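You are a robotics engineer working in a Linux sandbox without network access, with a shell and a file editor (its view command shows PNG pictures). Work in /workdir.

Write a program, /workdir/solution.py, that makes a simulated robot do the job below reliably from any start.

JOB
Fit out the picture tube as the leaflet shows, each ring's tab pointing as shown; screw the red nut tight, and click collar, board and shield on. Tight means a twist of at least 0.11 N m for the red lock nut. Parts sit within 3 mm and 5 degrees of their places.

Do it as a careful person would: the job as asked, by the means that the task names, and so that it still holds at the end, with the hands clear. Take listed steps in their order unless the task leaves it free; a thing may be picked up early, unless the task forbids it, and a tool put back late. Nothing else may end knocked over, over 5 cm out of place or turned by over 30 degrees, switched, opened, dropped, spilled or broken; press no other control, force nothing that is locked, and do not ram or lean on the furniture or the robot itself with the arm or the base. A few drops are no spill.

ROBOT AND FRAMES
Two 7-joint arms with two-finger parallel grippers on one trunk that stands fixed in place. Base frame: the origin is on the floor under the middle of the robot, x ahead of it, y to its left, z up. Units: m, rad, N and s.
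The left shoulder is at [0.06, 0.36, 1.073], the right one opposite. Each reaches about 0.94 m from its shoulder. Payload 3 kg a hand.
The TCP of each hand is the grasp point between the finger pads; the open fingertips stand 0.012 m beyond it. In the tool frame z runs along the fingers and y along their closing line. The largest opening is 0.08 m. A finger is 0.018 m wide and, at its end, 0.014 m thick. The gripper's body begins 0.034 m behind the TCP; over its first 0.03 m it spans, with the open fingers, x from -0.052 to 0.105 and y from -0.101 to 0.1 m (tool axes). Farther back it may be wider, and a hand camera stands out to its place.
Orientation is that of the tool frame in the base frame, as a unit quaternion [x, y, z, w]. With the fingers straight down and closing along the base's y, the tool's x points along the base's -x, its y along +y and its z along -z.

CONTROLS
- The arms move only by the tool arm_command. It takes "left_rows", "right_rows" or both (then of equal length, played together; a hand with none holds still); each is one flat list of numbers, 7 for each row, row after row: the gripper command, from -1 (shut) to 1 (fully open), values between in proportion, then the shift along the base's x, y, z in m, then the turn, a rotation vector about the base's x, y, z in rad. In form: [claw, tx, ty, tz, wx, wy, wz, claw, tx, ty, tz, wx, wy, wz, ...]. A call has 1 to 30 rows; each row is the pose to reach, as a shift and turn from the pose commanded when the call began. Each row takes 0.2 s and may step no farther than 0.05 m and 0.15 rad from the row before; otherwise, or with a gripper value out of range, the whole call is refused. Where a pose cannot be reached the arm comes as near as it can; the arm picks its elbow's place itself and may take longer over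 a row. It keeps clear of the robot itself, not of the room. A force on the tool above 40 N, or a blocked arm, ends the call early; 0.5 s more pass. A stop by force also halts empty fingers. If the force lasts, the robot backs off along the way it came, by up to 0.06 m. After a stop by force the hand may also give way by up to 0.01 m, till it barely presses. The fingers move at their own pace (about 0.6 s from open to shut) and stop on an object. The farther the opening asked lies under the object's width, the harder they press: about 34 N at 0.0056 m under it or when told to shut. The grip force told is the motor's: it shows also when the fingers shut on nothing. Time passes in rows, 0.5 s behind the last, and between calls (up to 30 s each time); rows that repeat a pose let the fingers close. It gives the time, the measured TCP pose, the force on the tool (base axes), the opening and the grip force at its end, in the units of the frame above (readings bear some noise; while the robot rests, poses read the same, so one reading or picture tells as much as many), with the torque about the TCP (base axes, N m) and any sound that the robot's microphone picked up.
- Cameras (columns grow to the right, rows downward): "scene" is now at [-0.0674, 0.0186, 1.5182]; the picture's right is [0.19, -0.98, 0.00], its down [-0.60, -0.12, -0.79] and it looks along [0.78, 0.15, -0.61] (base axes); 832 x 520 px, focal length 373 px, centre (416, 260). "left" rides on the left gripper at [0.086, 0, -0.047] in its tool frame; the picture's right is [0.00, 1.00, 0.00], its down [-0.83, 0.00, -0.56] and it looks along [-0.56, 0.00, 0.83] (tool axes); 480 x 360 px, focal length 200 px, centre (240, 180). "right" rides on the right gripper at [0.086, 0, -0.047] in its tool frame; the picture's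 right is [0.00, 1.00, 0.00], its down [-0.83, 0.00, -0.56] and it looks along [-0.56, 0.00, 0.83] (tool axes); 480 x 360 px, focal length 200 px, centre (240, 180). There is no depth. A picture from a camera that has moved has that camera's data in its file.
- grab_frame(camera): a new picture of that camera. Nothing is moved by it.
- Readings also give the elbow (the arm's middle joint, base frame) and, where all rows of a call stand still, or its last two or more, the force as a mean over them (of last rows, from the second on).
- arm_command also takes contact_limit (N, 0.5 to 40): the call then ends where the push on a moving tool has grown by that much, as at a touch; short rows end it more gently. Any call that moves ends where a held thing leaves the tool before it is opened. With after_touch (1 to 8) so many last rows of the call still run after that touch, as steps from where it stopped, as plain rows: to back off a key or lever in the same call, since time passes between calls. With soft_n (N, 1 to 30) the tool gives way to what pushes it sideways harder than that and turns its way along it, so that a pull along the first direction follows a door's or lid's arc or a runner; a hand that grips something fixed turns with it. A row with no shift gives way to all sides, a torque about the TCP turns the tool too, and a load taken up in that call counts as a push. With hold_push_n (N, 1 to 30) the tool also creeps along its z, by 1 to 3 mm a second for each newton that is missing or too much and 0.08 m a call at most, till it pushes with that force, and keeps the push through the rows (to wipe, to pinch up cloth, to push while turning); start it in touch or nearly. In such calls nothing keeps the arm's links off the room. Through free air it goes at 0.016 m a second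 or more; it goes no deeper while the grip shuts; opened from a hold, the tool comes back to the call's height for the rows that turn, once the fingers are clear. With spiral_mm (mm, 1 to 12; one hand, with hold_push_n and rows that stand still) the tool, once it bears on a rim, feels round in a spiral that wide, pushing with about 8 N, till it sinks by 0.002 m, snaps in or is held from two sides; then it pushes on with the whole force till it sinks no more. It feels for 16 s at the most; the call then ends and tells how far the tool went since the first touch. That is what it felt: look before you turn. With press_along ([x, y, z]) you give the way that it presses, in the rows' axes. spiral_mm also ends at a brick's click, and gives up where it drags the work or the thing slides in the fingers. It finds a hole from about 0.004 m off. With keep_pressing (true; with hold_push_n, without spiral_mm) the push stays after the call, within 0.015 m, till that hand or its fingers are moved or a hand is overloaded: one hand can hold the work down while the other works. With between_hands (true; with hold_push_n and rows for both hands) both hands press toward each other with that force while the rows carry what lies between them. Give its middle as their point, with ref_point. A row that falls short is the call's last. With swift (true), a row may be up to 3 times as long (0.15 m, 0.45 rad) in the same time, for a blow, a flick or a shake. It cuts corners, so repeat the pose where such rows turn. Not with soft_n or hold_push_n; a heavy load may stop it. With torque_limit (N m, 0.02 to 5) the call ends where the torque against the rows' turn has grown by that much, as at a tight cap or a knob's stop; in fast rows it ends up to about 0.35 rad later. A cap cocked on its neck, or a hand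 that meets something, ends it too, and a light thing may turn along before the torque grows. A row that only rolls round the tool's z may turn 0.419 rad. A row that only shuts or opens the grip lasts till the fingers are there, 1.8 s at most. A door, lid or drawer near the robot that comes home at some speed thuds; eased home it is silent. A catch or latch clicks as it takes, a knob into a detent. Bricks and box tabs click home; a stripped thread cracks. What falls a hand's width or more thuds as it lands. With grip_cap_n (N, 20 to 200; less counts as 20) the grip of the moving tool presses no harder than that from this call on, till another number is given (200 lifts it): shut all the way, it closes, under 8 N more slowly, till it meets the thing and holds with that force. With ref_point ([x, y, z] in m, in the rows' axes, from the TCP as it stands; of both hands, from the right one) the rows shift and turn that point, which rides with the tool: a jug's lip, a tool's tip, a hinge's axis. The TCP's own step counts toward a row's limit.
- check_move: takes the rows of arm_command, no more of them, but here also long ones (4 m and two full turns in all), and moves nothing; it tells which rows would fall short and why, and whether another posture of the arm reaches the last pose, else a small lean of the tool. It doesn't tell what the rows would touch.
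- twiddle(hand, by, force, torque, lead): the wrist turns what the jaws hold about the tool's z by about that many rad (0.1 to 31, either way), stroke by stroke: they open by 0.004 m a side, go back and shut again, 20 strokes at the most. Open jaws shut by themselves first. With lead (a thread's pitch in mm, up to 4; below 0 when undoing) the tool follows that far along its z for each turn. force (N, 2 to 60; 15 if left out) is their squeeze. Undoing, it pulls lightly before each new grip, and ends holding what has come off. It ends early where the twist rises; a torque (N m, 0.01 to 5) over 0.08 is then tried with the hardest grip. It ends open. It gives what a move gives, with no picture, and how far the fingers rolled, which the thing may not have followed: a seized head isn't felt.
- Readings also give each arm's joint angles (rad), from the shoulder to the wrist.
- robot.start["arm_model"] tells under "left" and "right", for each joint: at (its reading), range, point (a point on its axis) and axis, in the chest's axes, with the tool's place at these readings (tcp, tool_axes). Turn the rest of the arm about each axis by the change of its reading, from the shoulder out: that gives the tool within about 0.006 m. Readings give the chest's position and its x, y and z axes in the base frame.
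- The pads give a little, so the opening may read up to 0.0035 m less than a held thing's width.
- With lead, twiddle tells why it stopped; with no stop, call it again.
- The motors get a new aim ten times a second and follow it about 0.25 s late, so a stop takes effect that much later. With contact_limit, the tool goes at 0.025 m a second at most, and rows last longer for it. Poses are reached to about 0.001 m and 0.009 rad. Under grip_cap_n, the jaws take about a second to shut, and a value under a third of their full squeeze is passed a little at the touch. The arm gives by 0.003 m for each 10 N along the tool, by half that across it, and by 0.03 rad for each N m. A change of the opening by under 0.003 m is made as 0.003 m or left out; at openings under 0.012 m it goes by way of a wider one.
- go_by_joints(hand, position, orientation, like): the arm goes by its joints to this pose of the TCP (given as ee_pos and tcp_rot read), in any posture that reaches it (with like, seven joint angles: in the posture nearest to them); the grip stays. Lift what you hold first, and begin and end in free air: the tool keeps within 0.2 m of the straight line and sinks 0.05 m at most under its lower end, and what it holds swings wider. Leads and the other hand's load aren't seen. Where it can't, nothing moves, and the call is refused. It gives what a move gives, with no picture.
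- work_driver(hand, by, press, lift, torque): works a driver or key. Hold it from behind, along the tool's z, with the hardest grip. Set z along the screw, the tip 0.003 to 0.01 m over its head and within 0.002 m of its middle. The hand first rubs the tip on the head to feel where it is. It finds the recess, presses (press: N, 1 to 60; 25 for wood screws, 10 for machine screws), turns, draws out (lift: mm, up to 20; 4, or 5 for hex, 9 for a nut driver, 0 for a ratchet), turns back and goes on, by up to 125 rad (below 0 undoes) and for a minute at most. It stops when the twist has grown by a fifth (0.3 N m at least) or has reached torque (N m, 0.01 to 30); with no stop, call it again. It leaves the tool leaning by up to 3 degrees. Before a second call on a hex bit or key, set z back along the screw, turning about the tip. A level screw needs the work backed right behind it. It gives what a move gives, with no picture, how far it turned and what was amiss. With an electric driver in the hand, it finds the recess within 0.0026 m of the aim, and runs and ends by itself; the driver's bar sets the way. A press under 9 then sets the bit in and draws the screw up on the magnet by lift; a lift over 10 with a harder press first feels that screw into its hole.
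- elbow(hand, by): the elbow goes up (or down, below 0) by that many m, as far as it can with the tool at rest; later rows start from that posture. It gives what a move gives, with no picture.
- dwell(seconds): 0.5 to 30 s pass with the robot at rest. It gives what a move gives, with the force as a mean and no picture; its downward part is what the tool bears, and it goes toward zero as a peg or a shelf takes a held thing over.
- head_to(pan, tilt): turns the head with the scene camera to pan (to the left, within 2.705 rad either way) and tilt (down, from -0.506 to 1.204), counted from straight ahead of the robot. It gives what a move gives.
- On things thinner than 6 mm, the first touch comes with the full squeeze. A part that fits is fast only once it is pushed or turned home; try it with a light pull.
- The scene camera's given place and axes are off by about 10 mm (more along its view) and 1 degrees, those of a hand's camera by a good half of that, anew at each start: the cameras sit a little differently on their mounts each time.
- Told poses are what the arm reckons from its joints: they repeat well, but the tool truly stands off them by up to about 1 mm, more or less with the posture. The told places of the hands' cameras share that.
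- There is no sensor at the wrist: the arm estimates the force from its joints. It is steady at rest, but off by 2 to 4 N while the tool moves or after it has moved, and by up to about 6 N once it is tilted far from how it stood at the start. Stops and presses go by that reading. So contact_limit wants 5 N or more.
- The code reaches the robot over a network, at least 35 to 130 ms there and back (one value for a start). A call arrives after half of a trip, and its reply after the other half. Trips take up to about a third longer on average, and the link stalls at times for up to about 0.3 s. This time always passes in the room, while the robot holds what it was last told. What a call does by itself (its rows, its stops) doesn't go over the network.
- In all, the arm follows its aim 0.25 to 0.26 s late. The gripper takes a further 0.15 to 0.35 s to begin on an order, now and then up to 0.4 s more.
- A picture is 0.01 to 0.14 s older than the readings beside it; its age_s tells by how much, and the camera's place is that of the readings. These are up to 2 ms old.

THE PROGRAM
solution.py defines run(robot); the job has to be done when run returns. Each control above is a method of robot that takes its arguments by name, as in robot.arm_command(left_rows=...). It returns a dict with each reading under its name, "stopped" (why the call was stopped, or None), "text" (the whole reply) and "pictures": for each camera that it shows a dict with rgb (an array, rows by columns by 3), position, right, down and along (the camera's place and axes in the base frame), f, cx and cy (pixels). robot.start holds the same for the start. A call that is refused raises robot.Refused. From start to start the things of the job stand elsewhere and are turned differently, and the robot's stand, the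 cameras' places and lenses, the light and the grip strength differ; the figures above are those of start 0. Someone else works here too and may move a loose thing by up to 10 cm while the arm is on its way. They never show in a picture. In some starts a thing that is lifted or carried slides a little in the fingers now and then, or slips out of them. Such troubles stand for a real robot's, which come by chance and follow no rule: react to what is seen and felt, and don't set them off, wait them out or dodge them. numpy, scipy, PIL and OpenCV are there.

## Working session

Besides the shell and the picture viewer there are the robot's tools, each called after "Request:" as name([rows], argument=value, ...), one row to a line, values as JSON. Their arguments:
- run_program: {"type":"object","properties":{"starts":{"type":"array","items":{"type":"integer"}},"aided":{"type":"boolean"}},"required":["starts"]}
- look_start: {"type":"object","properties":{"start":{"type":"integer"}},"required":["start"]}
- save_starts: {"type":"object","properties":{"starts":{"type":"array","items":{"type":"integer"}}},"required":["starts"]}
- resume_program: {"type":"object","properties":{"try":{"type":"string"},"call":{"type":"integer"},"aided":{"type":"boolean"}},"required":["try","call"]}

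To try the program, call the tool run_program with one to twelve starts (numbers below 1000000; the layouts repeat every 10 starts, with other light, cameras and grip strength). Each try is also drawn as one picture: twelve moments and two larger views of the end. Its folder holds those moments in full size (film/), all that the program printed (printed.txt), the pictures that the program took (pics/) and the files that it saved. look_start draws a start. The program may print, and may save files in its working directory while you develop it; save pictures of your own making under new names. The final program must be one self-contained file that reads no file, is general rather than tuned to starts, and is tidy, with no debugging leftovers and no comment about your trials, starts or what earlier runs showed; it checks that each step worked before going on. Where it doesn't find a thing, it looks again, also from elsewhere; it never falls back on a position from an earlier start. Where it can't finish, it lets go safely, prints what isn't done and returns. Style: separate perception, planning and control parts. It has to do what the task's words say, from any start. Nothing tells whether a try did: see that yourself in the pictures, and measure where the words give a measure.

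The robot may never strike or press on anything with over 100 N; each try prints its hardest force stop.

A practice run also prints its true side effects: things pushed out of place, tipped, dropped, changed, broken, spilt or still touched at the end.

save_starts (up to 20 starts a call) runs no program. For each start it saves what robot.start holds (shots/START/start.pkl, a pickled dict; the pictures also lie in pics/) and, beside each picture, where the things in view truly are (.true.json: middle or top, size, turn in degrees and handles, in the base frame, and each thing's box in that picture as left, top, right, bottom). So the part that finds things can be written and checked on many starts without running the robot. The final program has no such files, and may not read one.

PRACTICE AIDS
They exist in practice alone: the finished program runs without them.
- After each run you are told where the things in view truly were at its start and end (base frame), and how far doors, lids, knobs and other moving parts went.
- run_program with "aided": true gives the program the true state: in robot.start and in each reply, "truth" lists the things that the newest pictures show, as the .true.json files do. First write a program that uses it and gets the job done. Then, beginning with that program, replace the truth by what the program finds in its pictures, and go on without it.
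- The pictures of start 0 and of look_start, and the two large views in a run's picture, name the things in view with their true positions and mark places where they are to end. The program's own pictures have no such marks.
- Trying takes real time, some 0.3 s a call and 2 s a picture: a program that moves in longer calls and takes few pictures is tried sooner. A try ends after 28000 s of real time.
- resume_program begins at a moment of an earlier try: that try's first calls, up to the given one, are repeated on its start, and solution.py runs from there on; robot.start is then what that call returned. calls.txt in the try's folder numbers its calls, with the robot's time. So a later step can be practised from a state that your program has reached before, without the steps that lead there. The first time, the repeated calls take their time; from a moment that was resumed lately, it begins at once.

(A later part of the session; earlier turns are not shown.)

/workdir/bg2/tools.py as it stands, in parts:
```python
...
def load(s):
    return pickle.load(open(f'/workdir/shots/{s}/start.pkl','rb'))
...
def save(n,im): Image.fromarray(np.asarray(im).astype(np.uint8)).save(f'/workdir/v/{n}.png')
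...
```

View /workdir/chk102.png

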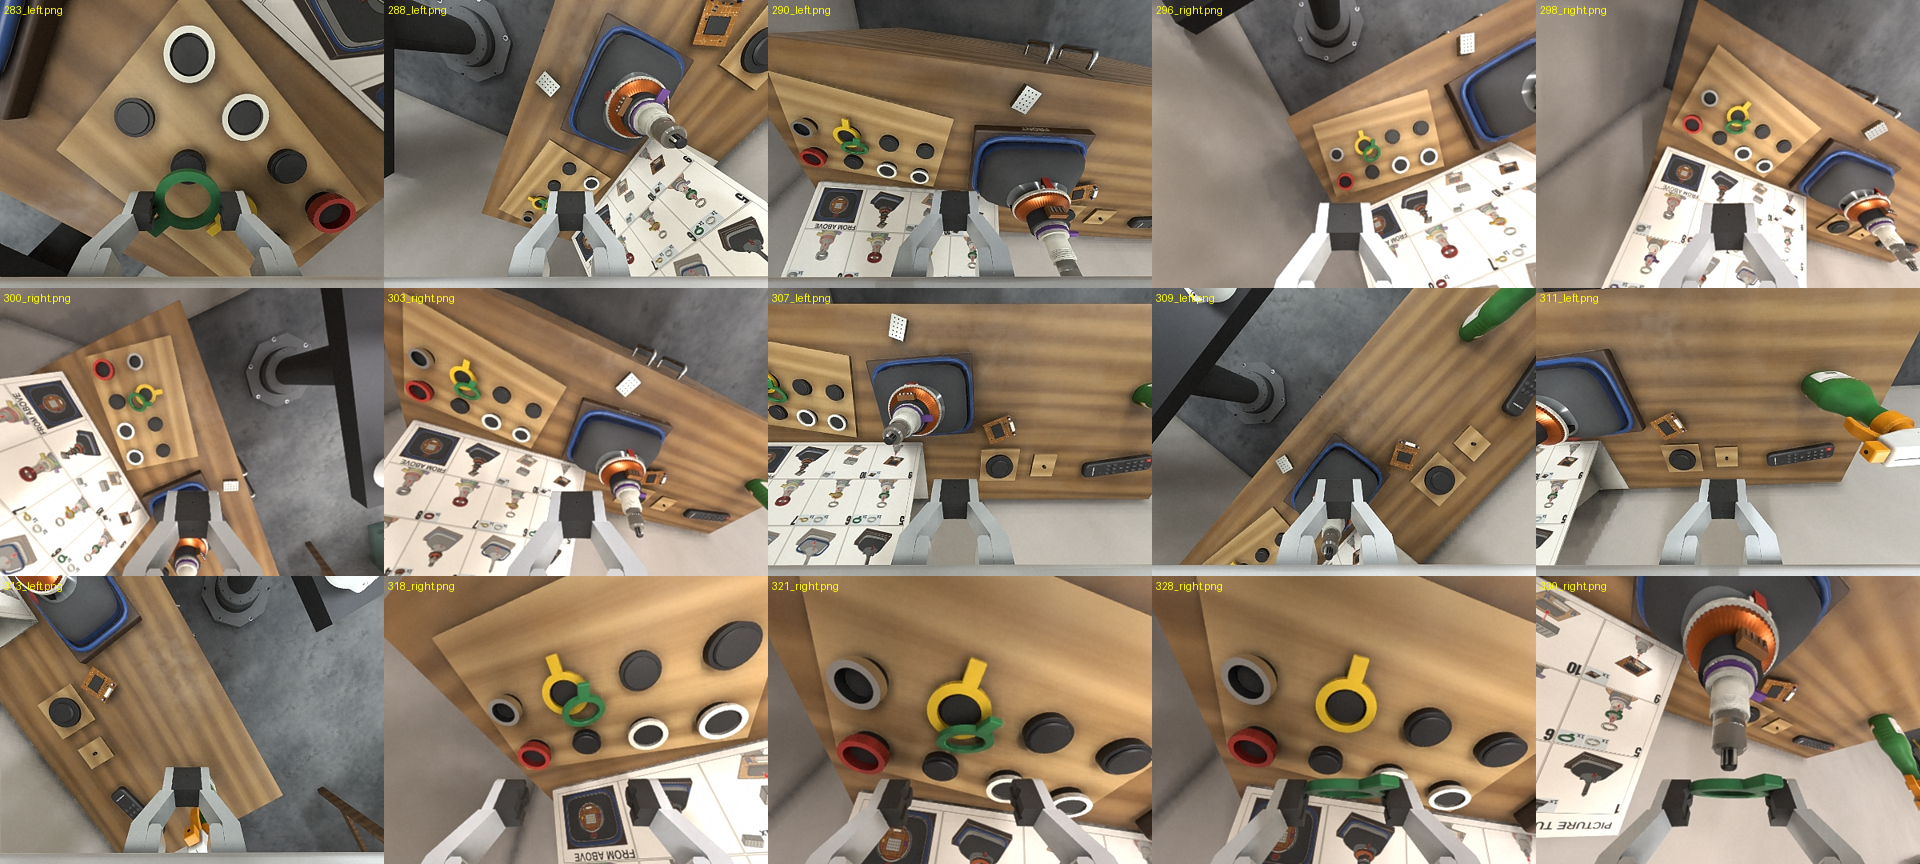

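View /workdir/chk105.png

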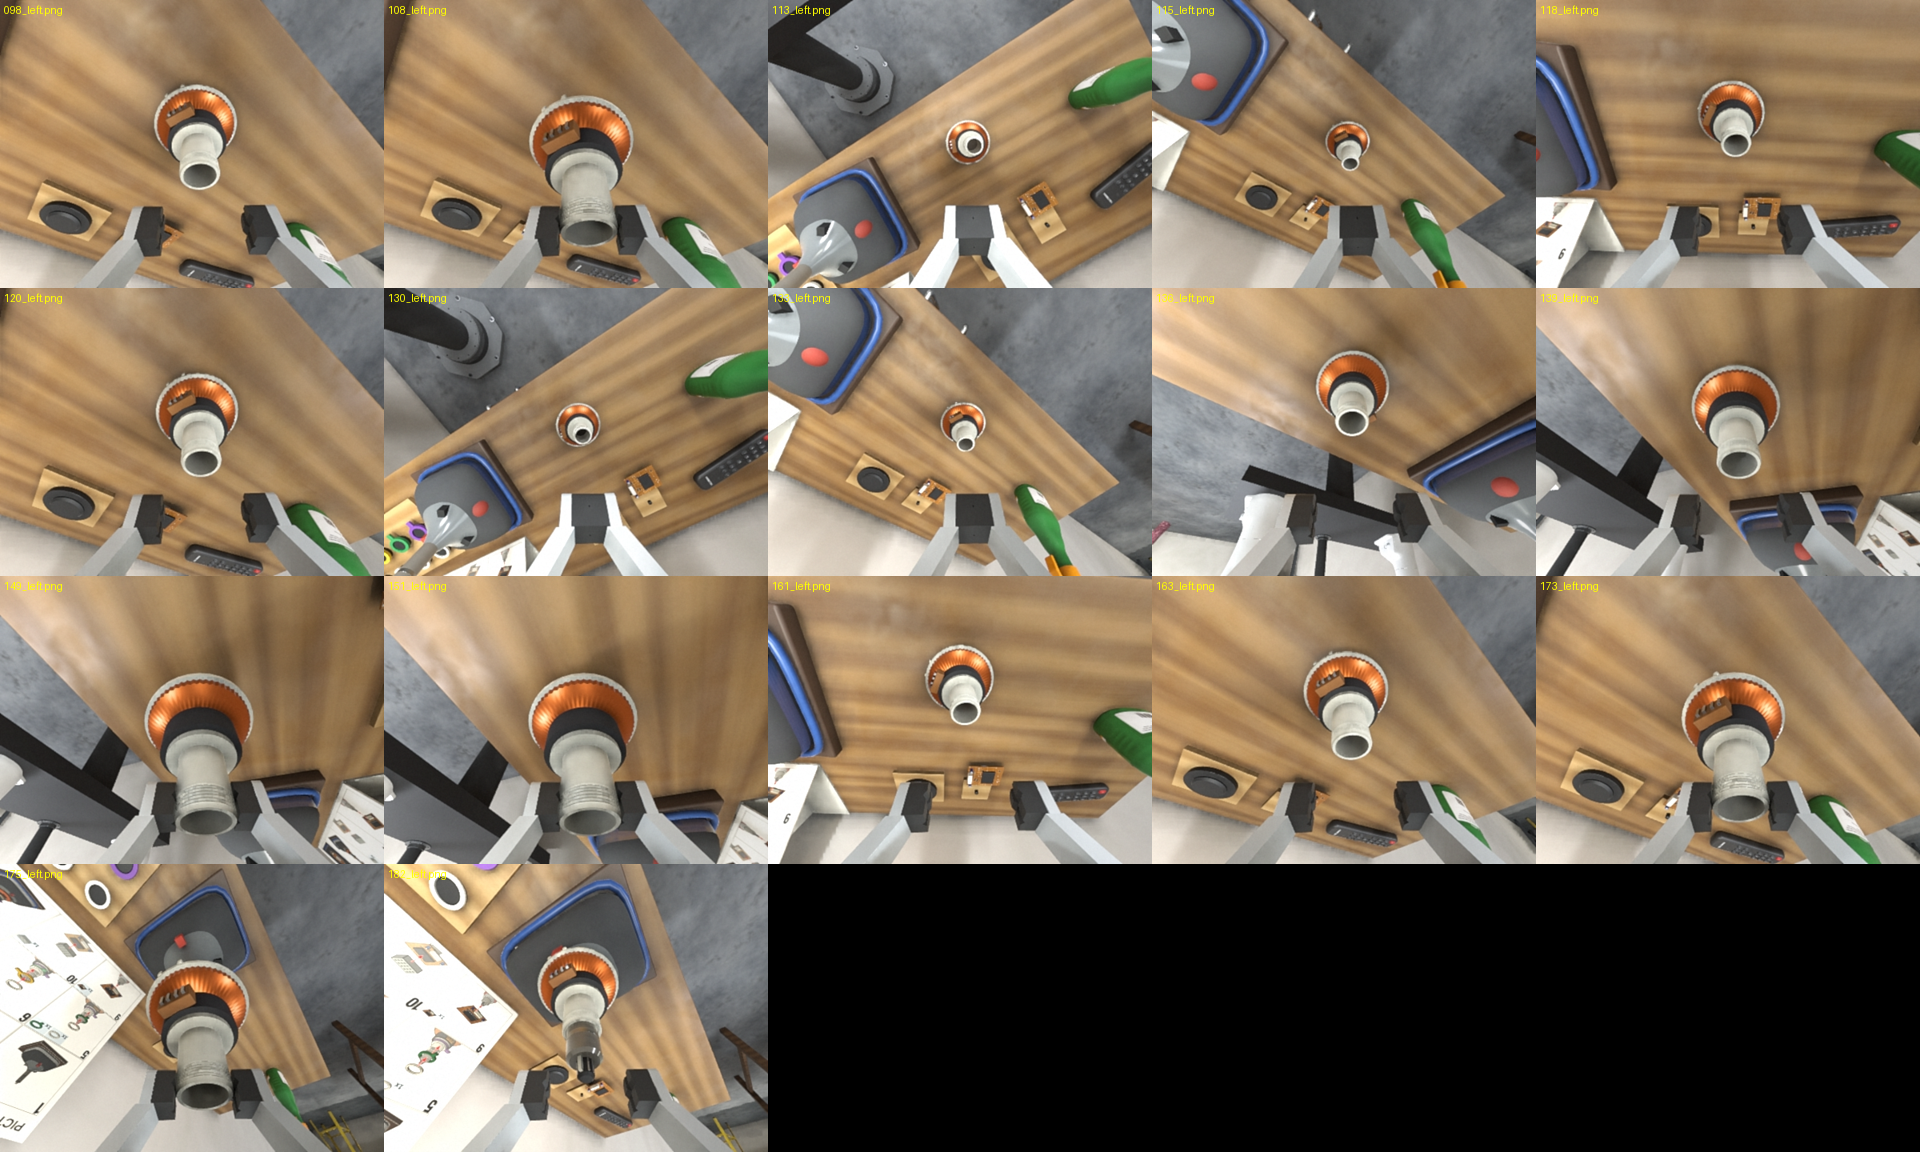

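View /workdir/chk107.png

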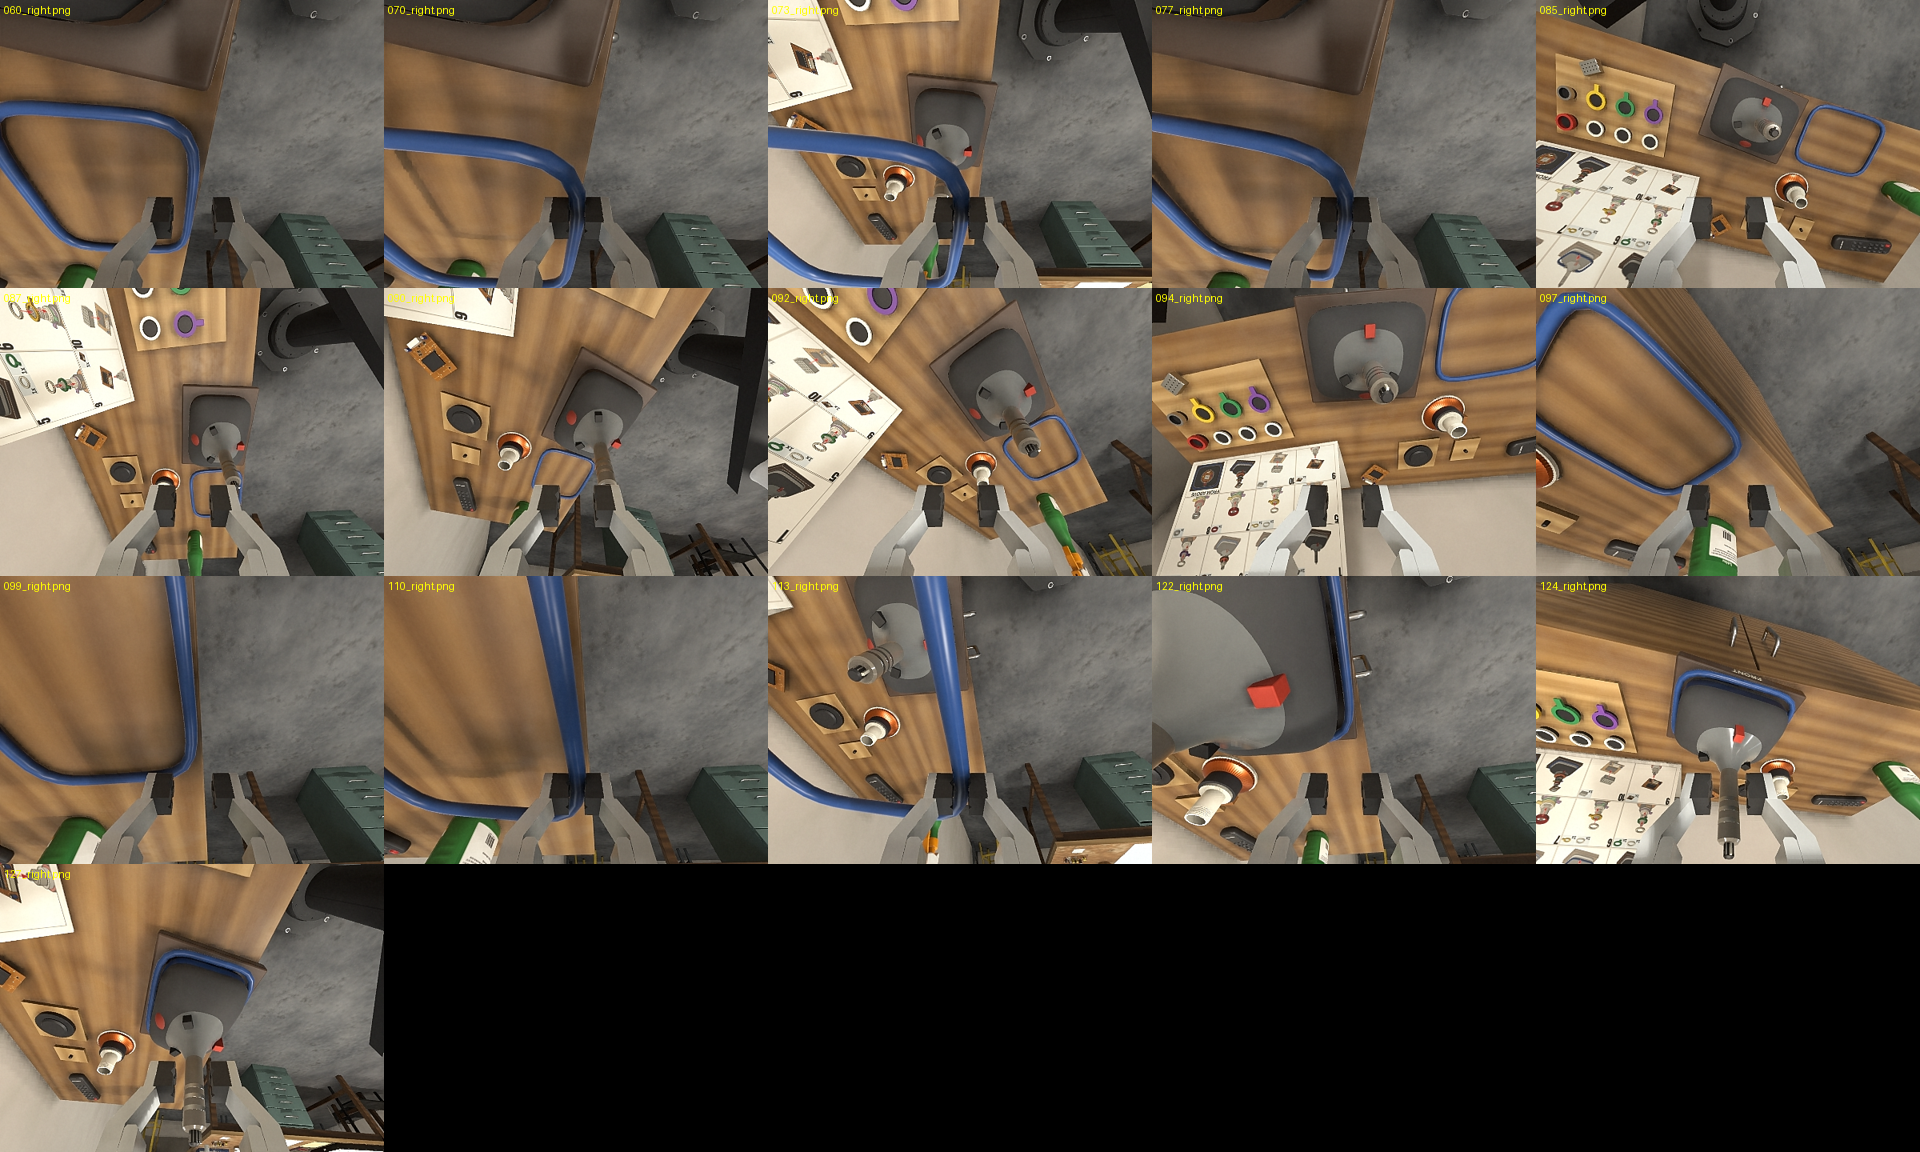

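View /workdir/chk110.png

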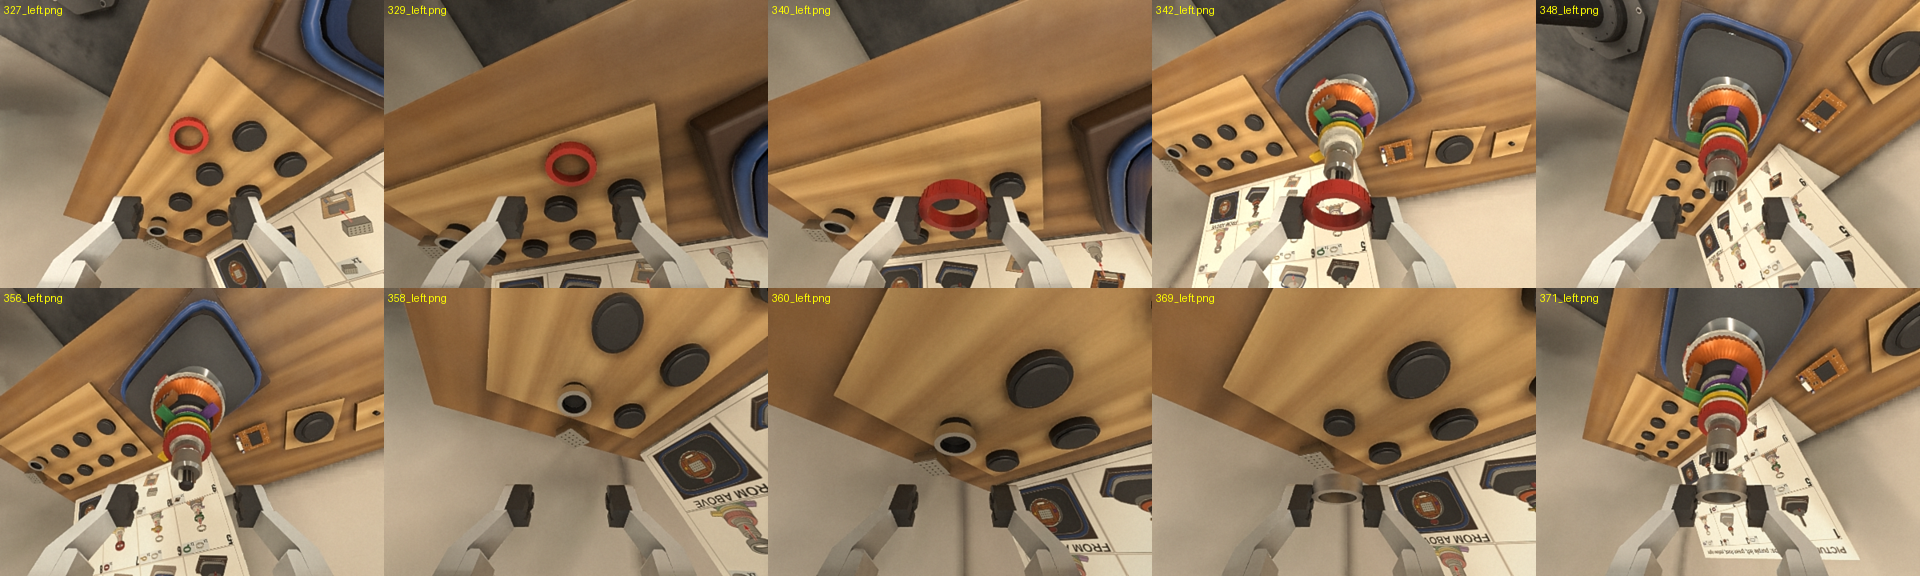

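```bash
cd /workdir; python3 - <<'E'
import glob,json,os,numpy as np
from PIL import Image,ImageDraw
# shut, empty fingers: the dark pads fill the picture's middle at the fingertips, light links right beside them
for d in sorted(glob.glob('runs/049_start*')+glob.glob('runs/050_start*')):
    fs=[f for f in sorted(glob.glob(d+'/pics/*.png')) if 'scene' not in f]
    ref=np.asarray(Image.open('runs/049_start105/pics/113_left.png').convert('L'),float)[262:345,185:295]
    ref=(ref-ref.mean())/ref.std(); hits=[]
    for f in fs:
        g=np.asarray(Image.open(f).convert('L'),np.float32)
        import cv2
        s=cv2.matchTemplate(g[245:360,165:315],np.float32(ref[:55]),cv2.TM_CCOEFF_NORMED).max()
        if s>0.72: hits.append(os.path.basename(f)[:5]+'%.2f'%s)
    print(d[5:],len(fs),' '.join(hits))
def sheet(d,lo,hi,out,cols=5,w=384,h=288):
    fs=[f for f in sorted(glob.glob(d+'/pics/*.png')) if lo<=int(os.path.basename(f)[:3])<=hi]
    im=Image.new('RGB',(cols*w,((len(fs)+cols-1)//cols)*h))
    for i,f in enumerate(fs):
        p=Image.open(f).convert('RGB').resize((w,h)); ImageDraw.Draw(p).text((4,4),os.path.basename(f),fill=(255,255,0)); im.paste(p,((i%cols)*w,(i//cols)*h))
    im.save(out); print(out,len(fs))
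sheet('runs/050_start110',300,329,'chk110.png')
E
```

```text
049_start102 114 296_r0.88
049_start104 96 
049_start105 98 090_l0.97 093_l0.76 113_l1.00 115_l0.75 130_l0.97 133_l0.77
049_start107 97 
049_start113 95 098_r0.88
050_start106 87 
050_start108 97 134_l0.80
050_start109 82 
050_start110 97 
050_start111 83 
chk110.png 6
```

View /workdir/chk110.png

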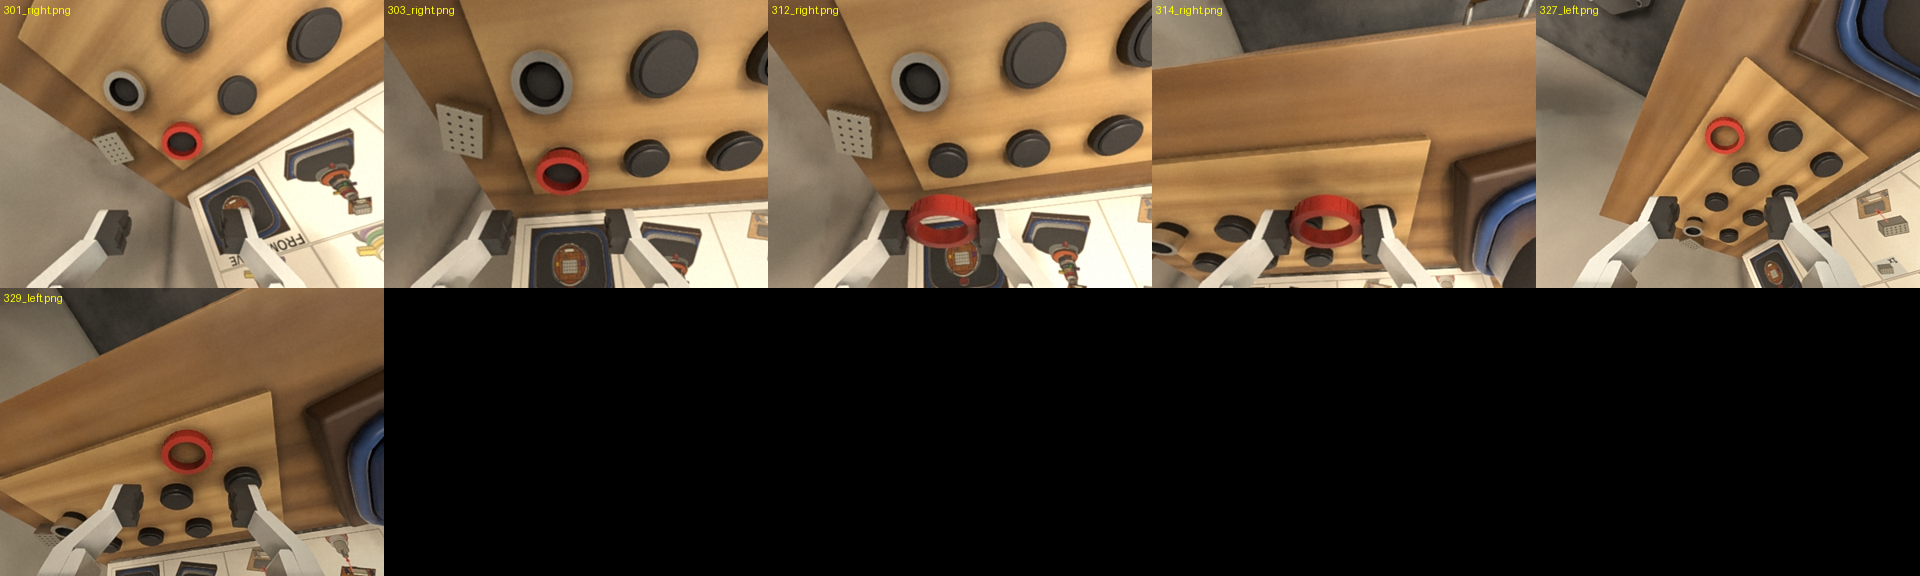

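```bash
cd /workdir; python3 - <<'E'
import glob,json,os,numpy as np
from PIL import Image,ImageDraw
for d in sorted(glob.glob('runs/049_start*')+glob.glob('runs/050_start*')):
    L=[l.split() for l in open(d+'/calls.txt')]
    t=[0]+[float(l[1]) for l in L]; k=[l[3] for l in L]
    grabs=[j for j,x in enumerate(k) if x=='grab_frame']
    pics=[f for f in sorted(glob.glob(d+'/pics/*.json')) if 'true' not in f and not os.path.basename(f).startswith('000')]
    s=''
    for j,f in zip(grabs,pics):
        du=[t[i+1]-t[i] for i in range(j-3,j)]
        c=json.load(open(f)); dn,al=(np.array(c[x]) for x in('down','along'))
        tcp=np.array(c['position'])-0.086*(-0.83*dn-0.56*al)+0.047*(-0.56*dn+0.83*al)
        take=j>8 and all(x=='arm_command' for x in k[j-5:j]) and 1.25<du[1]<1.65 and 1.05<du[2]<1.4 and tcp[2]<1.0
        s+=(' T' if take else '.')
    print(d[5:].ljust(13),s)
fs=[]
for d,lo,hi in(('runs/049_start105',70,95),('runs/049_start113',72,105),('runs/050_start108',110,137)):
    fs.append([f for f in sorted(glob.glob(d+'/pics/*.png')) if lo<=int(os.path.basename(f)[:3])<=hi][-6:])
w,h=320,240; im=Image.new('RGB',(6*w,3*h))
for r,row in enumerate(fs):
    for i,f in enumerate(row):
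        p=Image.open(f).convert('RGB').resize((w,h)); ImageDraw.Draw(p).text((4,4),f[9:],fill=(255,255,0)); im.paste(p,(i*w,r*h))
im.save('chk3.png')
E
```

```text
049_start102  ................... T... T................. T.... T....... T.... T............ T.... T.... T.... T.... T... T..... T... T... T.
049_start104  ..................... T... T........... T..... T.... T.... T.... T.... T.... T.... T.... T..... T... T... T.
049_start105  ................... T........ T........ T... T.... T.... T.... T.... T.... T.... T.... T..... T... T....... T.
049_start107  ................... T......... T....... T.......... T.... T.... T.... T.... T..... T.... T..... T... T... T.
049_start113  ................... T.............. T....... T.... T.... T.... T.... T.... T.... T.... T..... T... T... T.
050_start106  ................... T... T........ T...... T.... T.... T.... T.... T.... T.... T..... T... T... T.
050_start108  ................... T... T........... T..... T...... T.... T.... T.... T.... T.... T..... T... T..... T... T.
050_start109  ................... T.... T... T.... T.... T..... T.... T.... T.... T.... T..... T... T... T.
050_start110  ................... T... T.......... T.... T.... T.... T.... T.... T.... T.... T... T..... T... T..... T... T.
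050_start111  ................... T.... T.... T.... T.... T.... T.... T.... T.... T..... T... T..... T... T.
```

View /workdir/chk3.png

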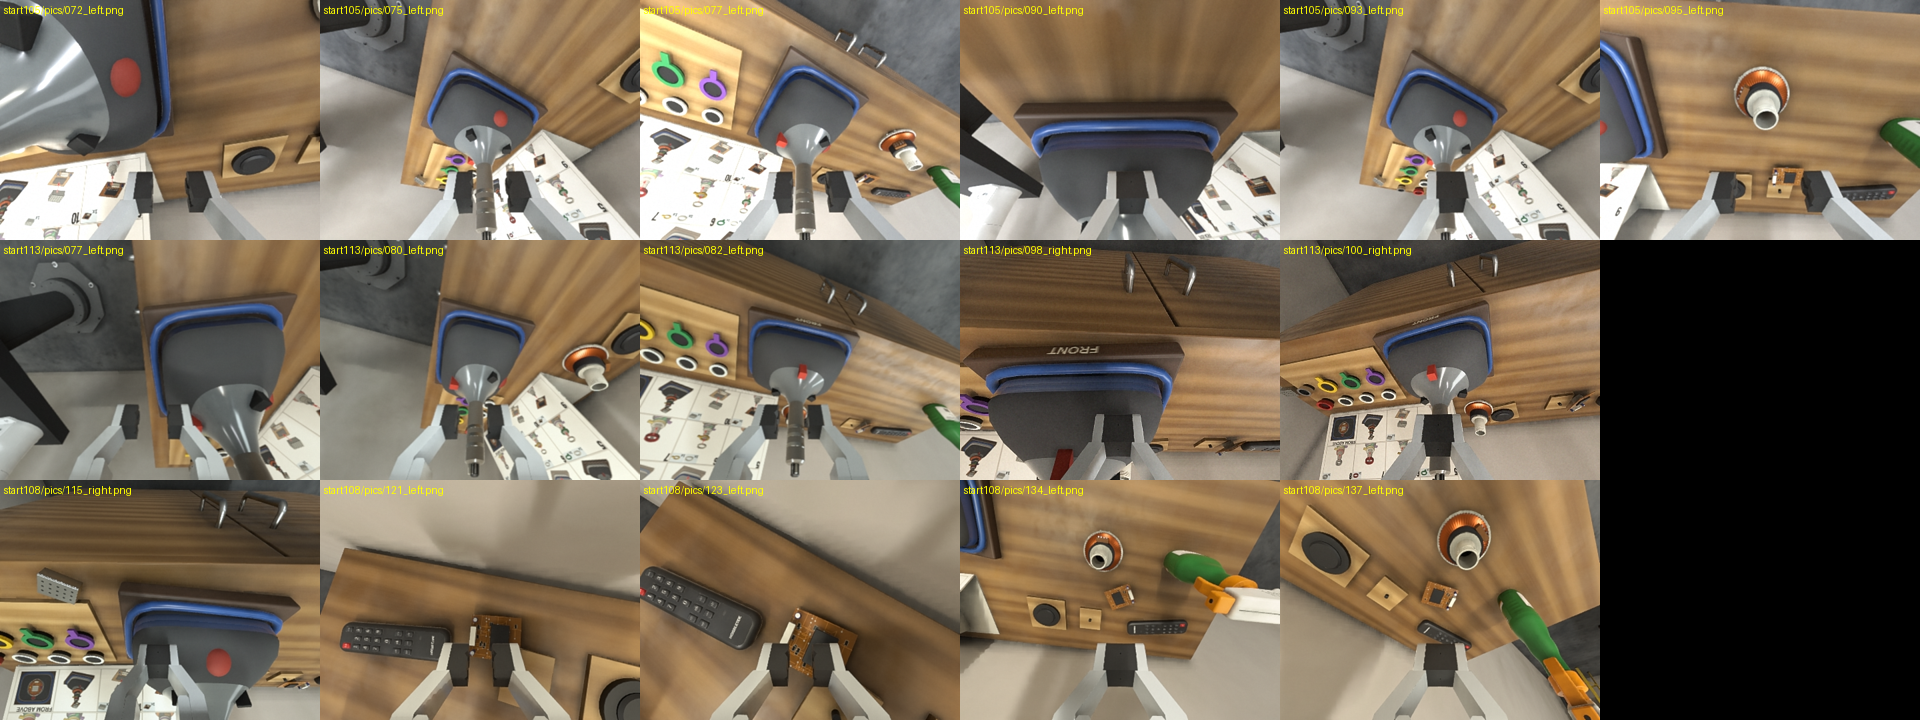

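```bash
cd /workdir; python3 - <<'E'
import glob,os
from PIL import Image,ImageDraw
rows=[]
for d,lo,hi in(('runs/049_start102',86,188),('runs/049_start104',93,156),('runs/049_start113',100,179),('runs/050_start110',87,143),('runs/049_start107',126,213),('runs/050_start106',86,169)):
    fs=[f for f in sorted(glob.glob(d+'/pics/*.png')) if lo<=int(os.path.basename(f)[:3])<=hi]
    rows+= [fs[i:i+10] for i in range(0,len(fs),10)]
w,h=200,150; im=Image.new('RGB',(10*w,len(rows)*h))
for r,row in enumerate(rows):
    for i,f in enumerate(row):
        p=Image.open(f).convert('RGB').resize((w,h)); ImageDraw.Draw(p).text((4,4),f[14:17]+' '+f[23:28],fill=(255,255,0)); im.paste(p,(i*w,r*h))
im.save('chk4.png'); print(im.size)
E
md5sum solution.py
```

```text
(2000, 1800)
ae669d43502a9a7391e19781572cb696  solution.py
```

View /workdir/chk4.png

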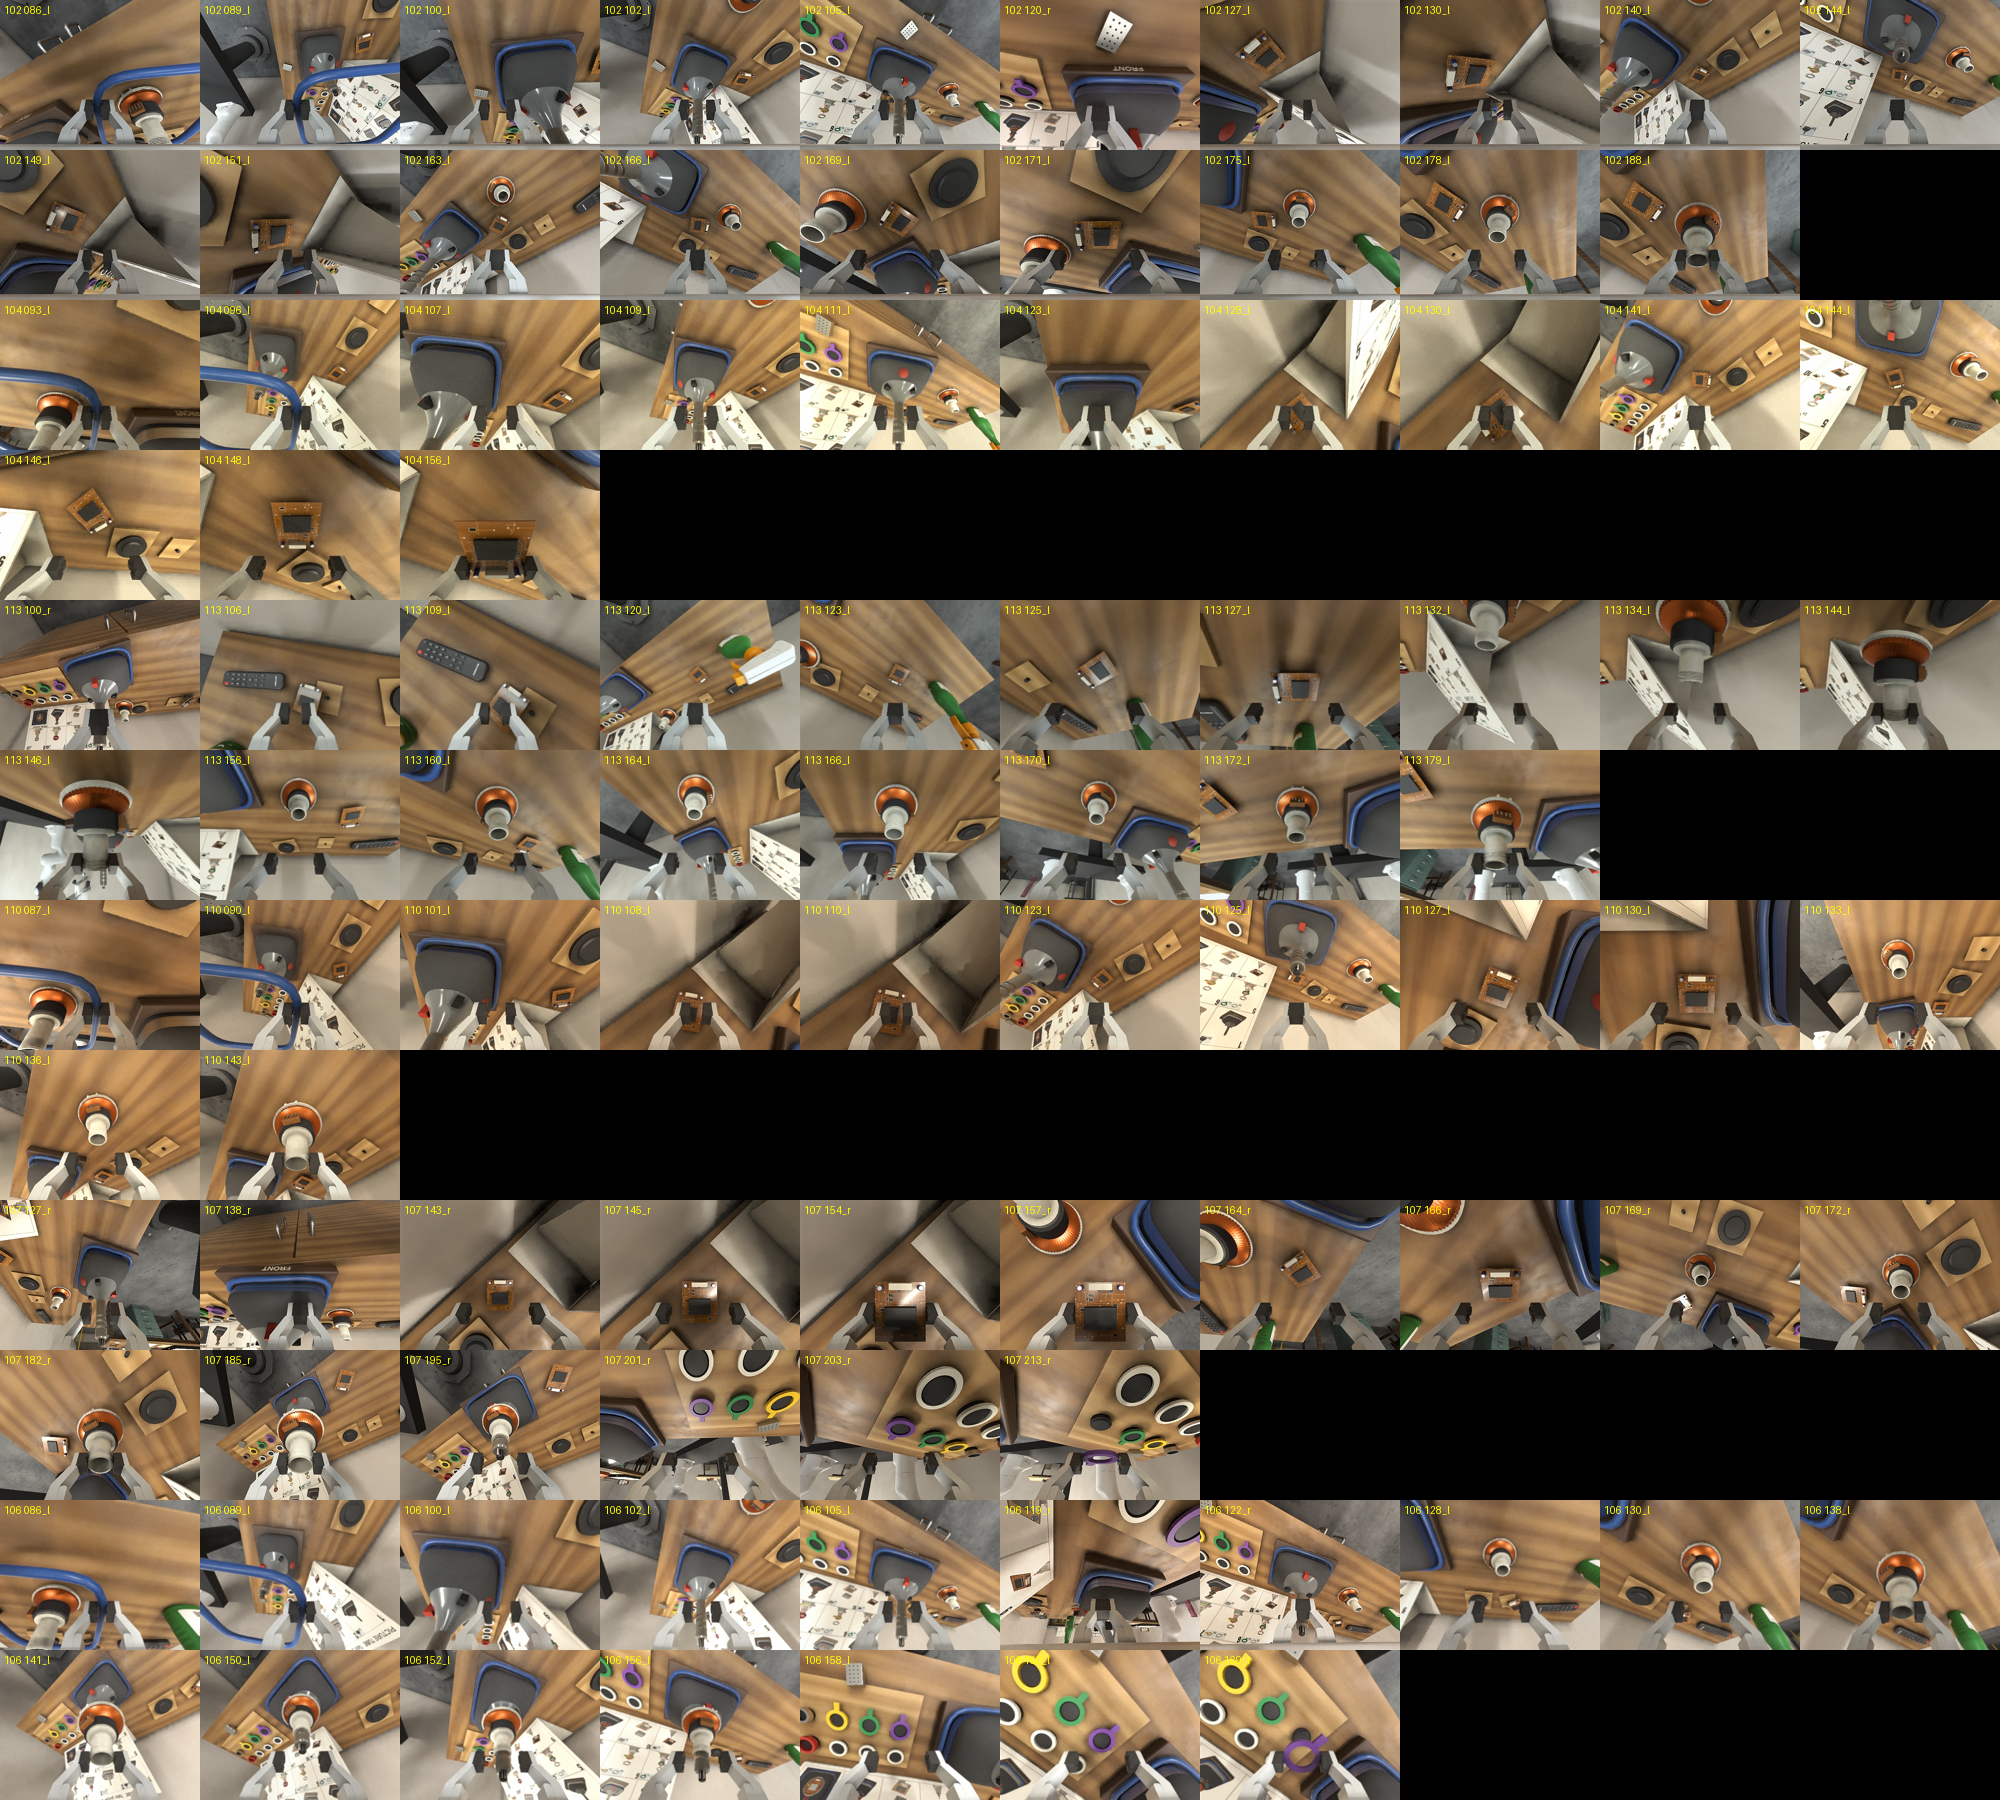

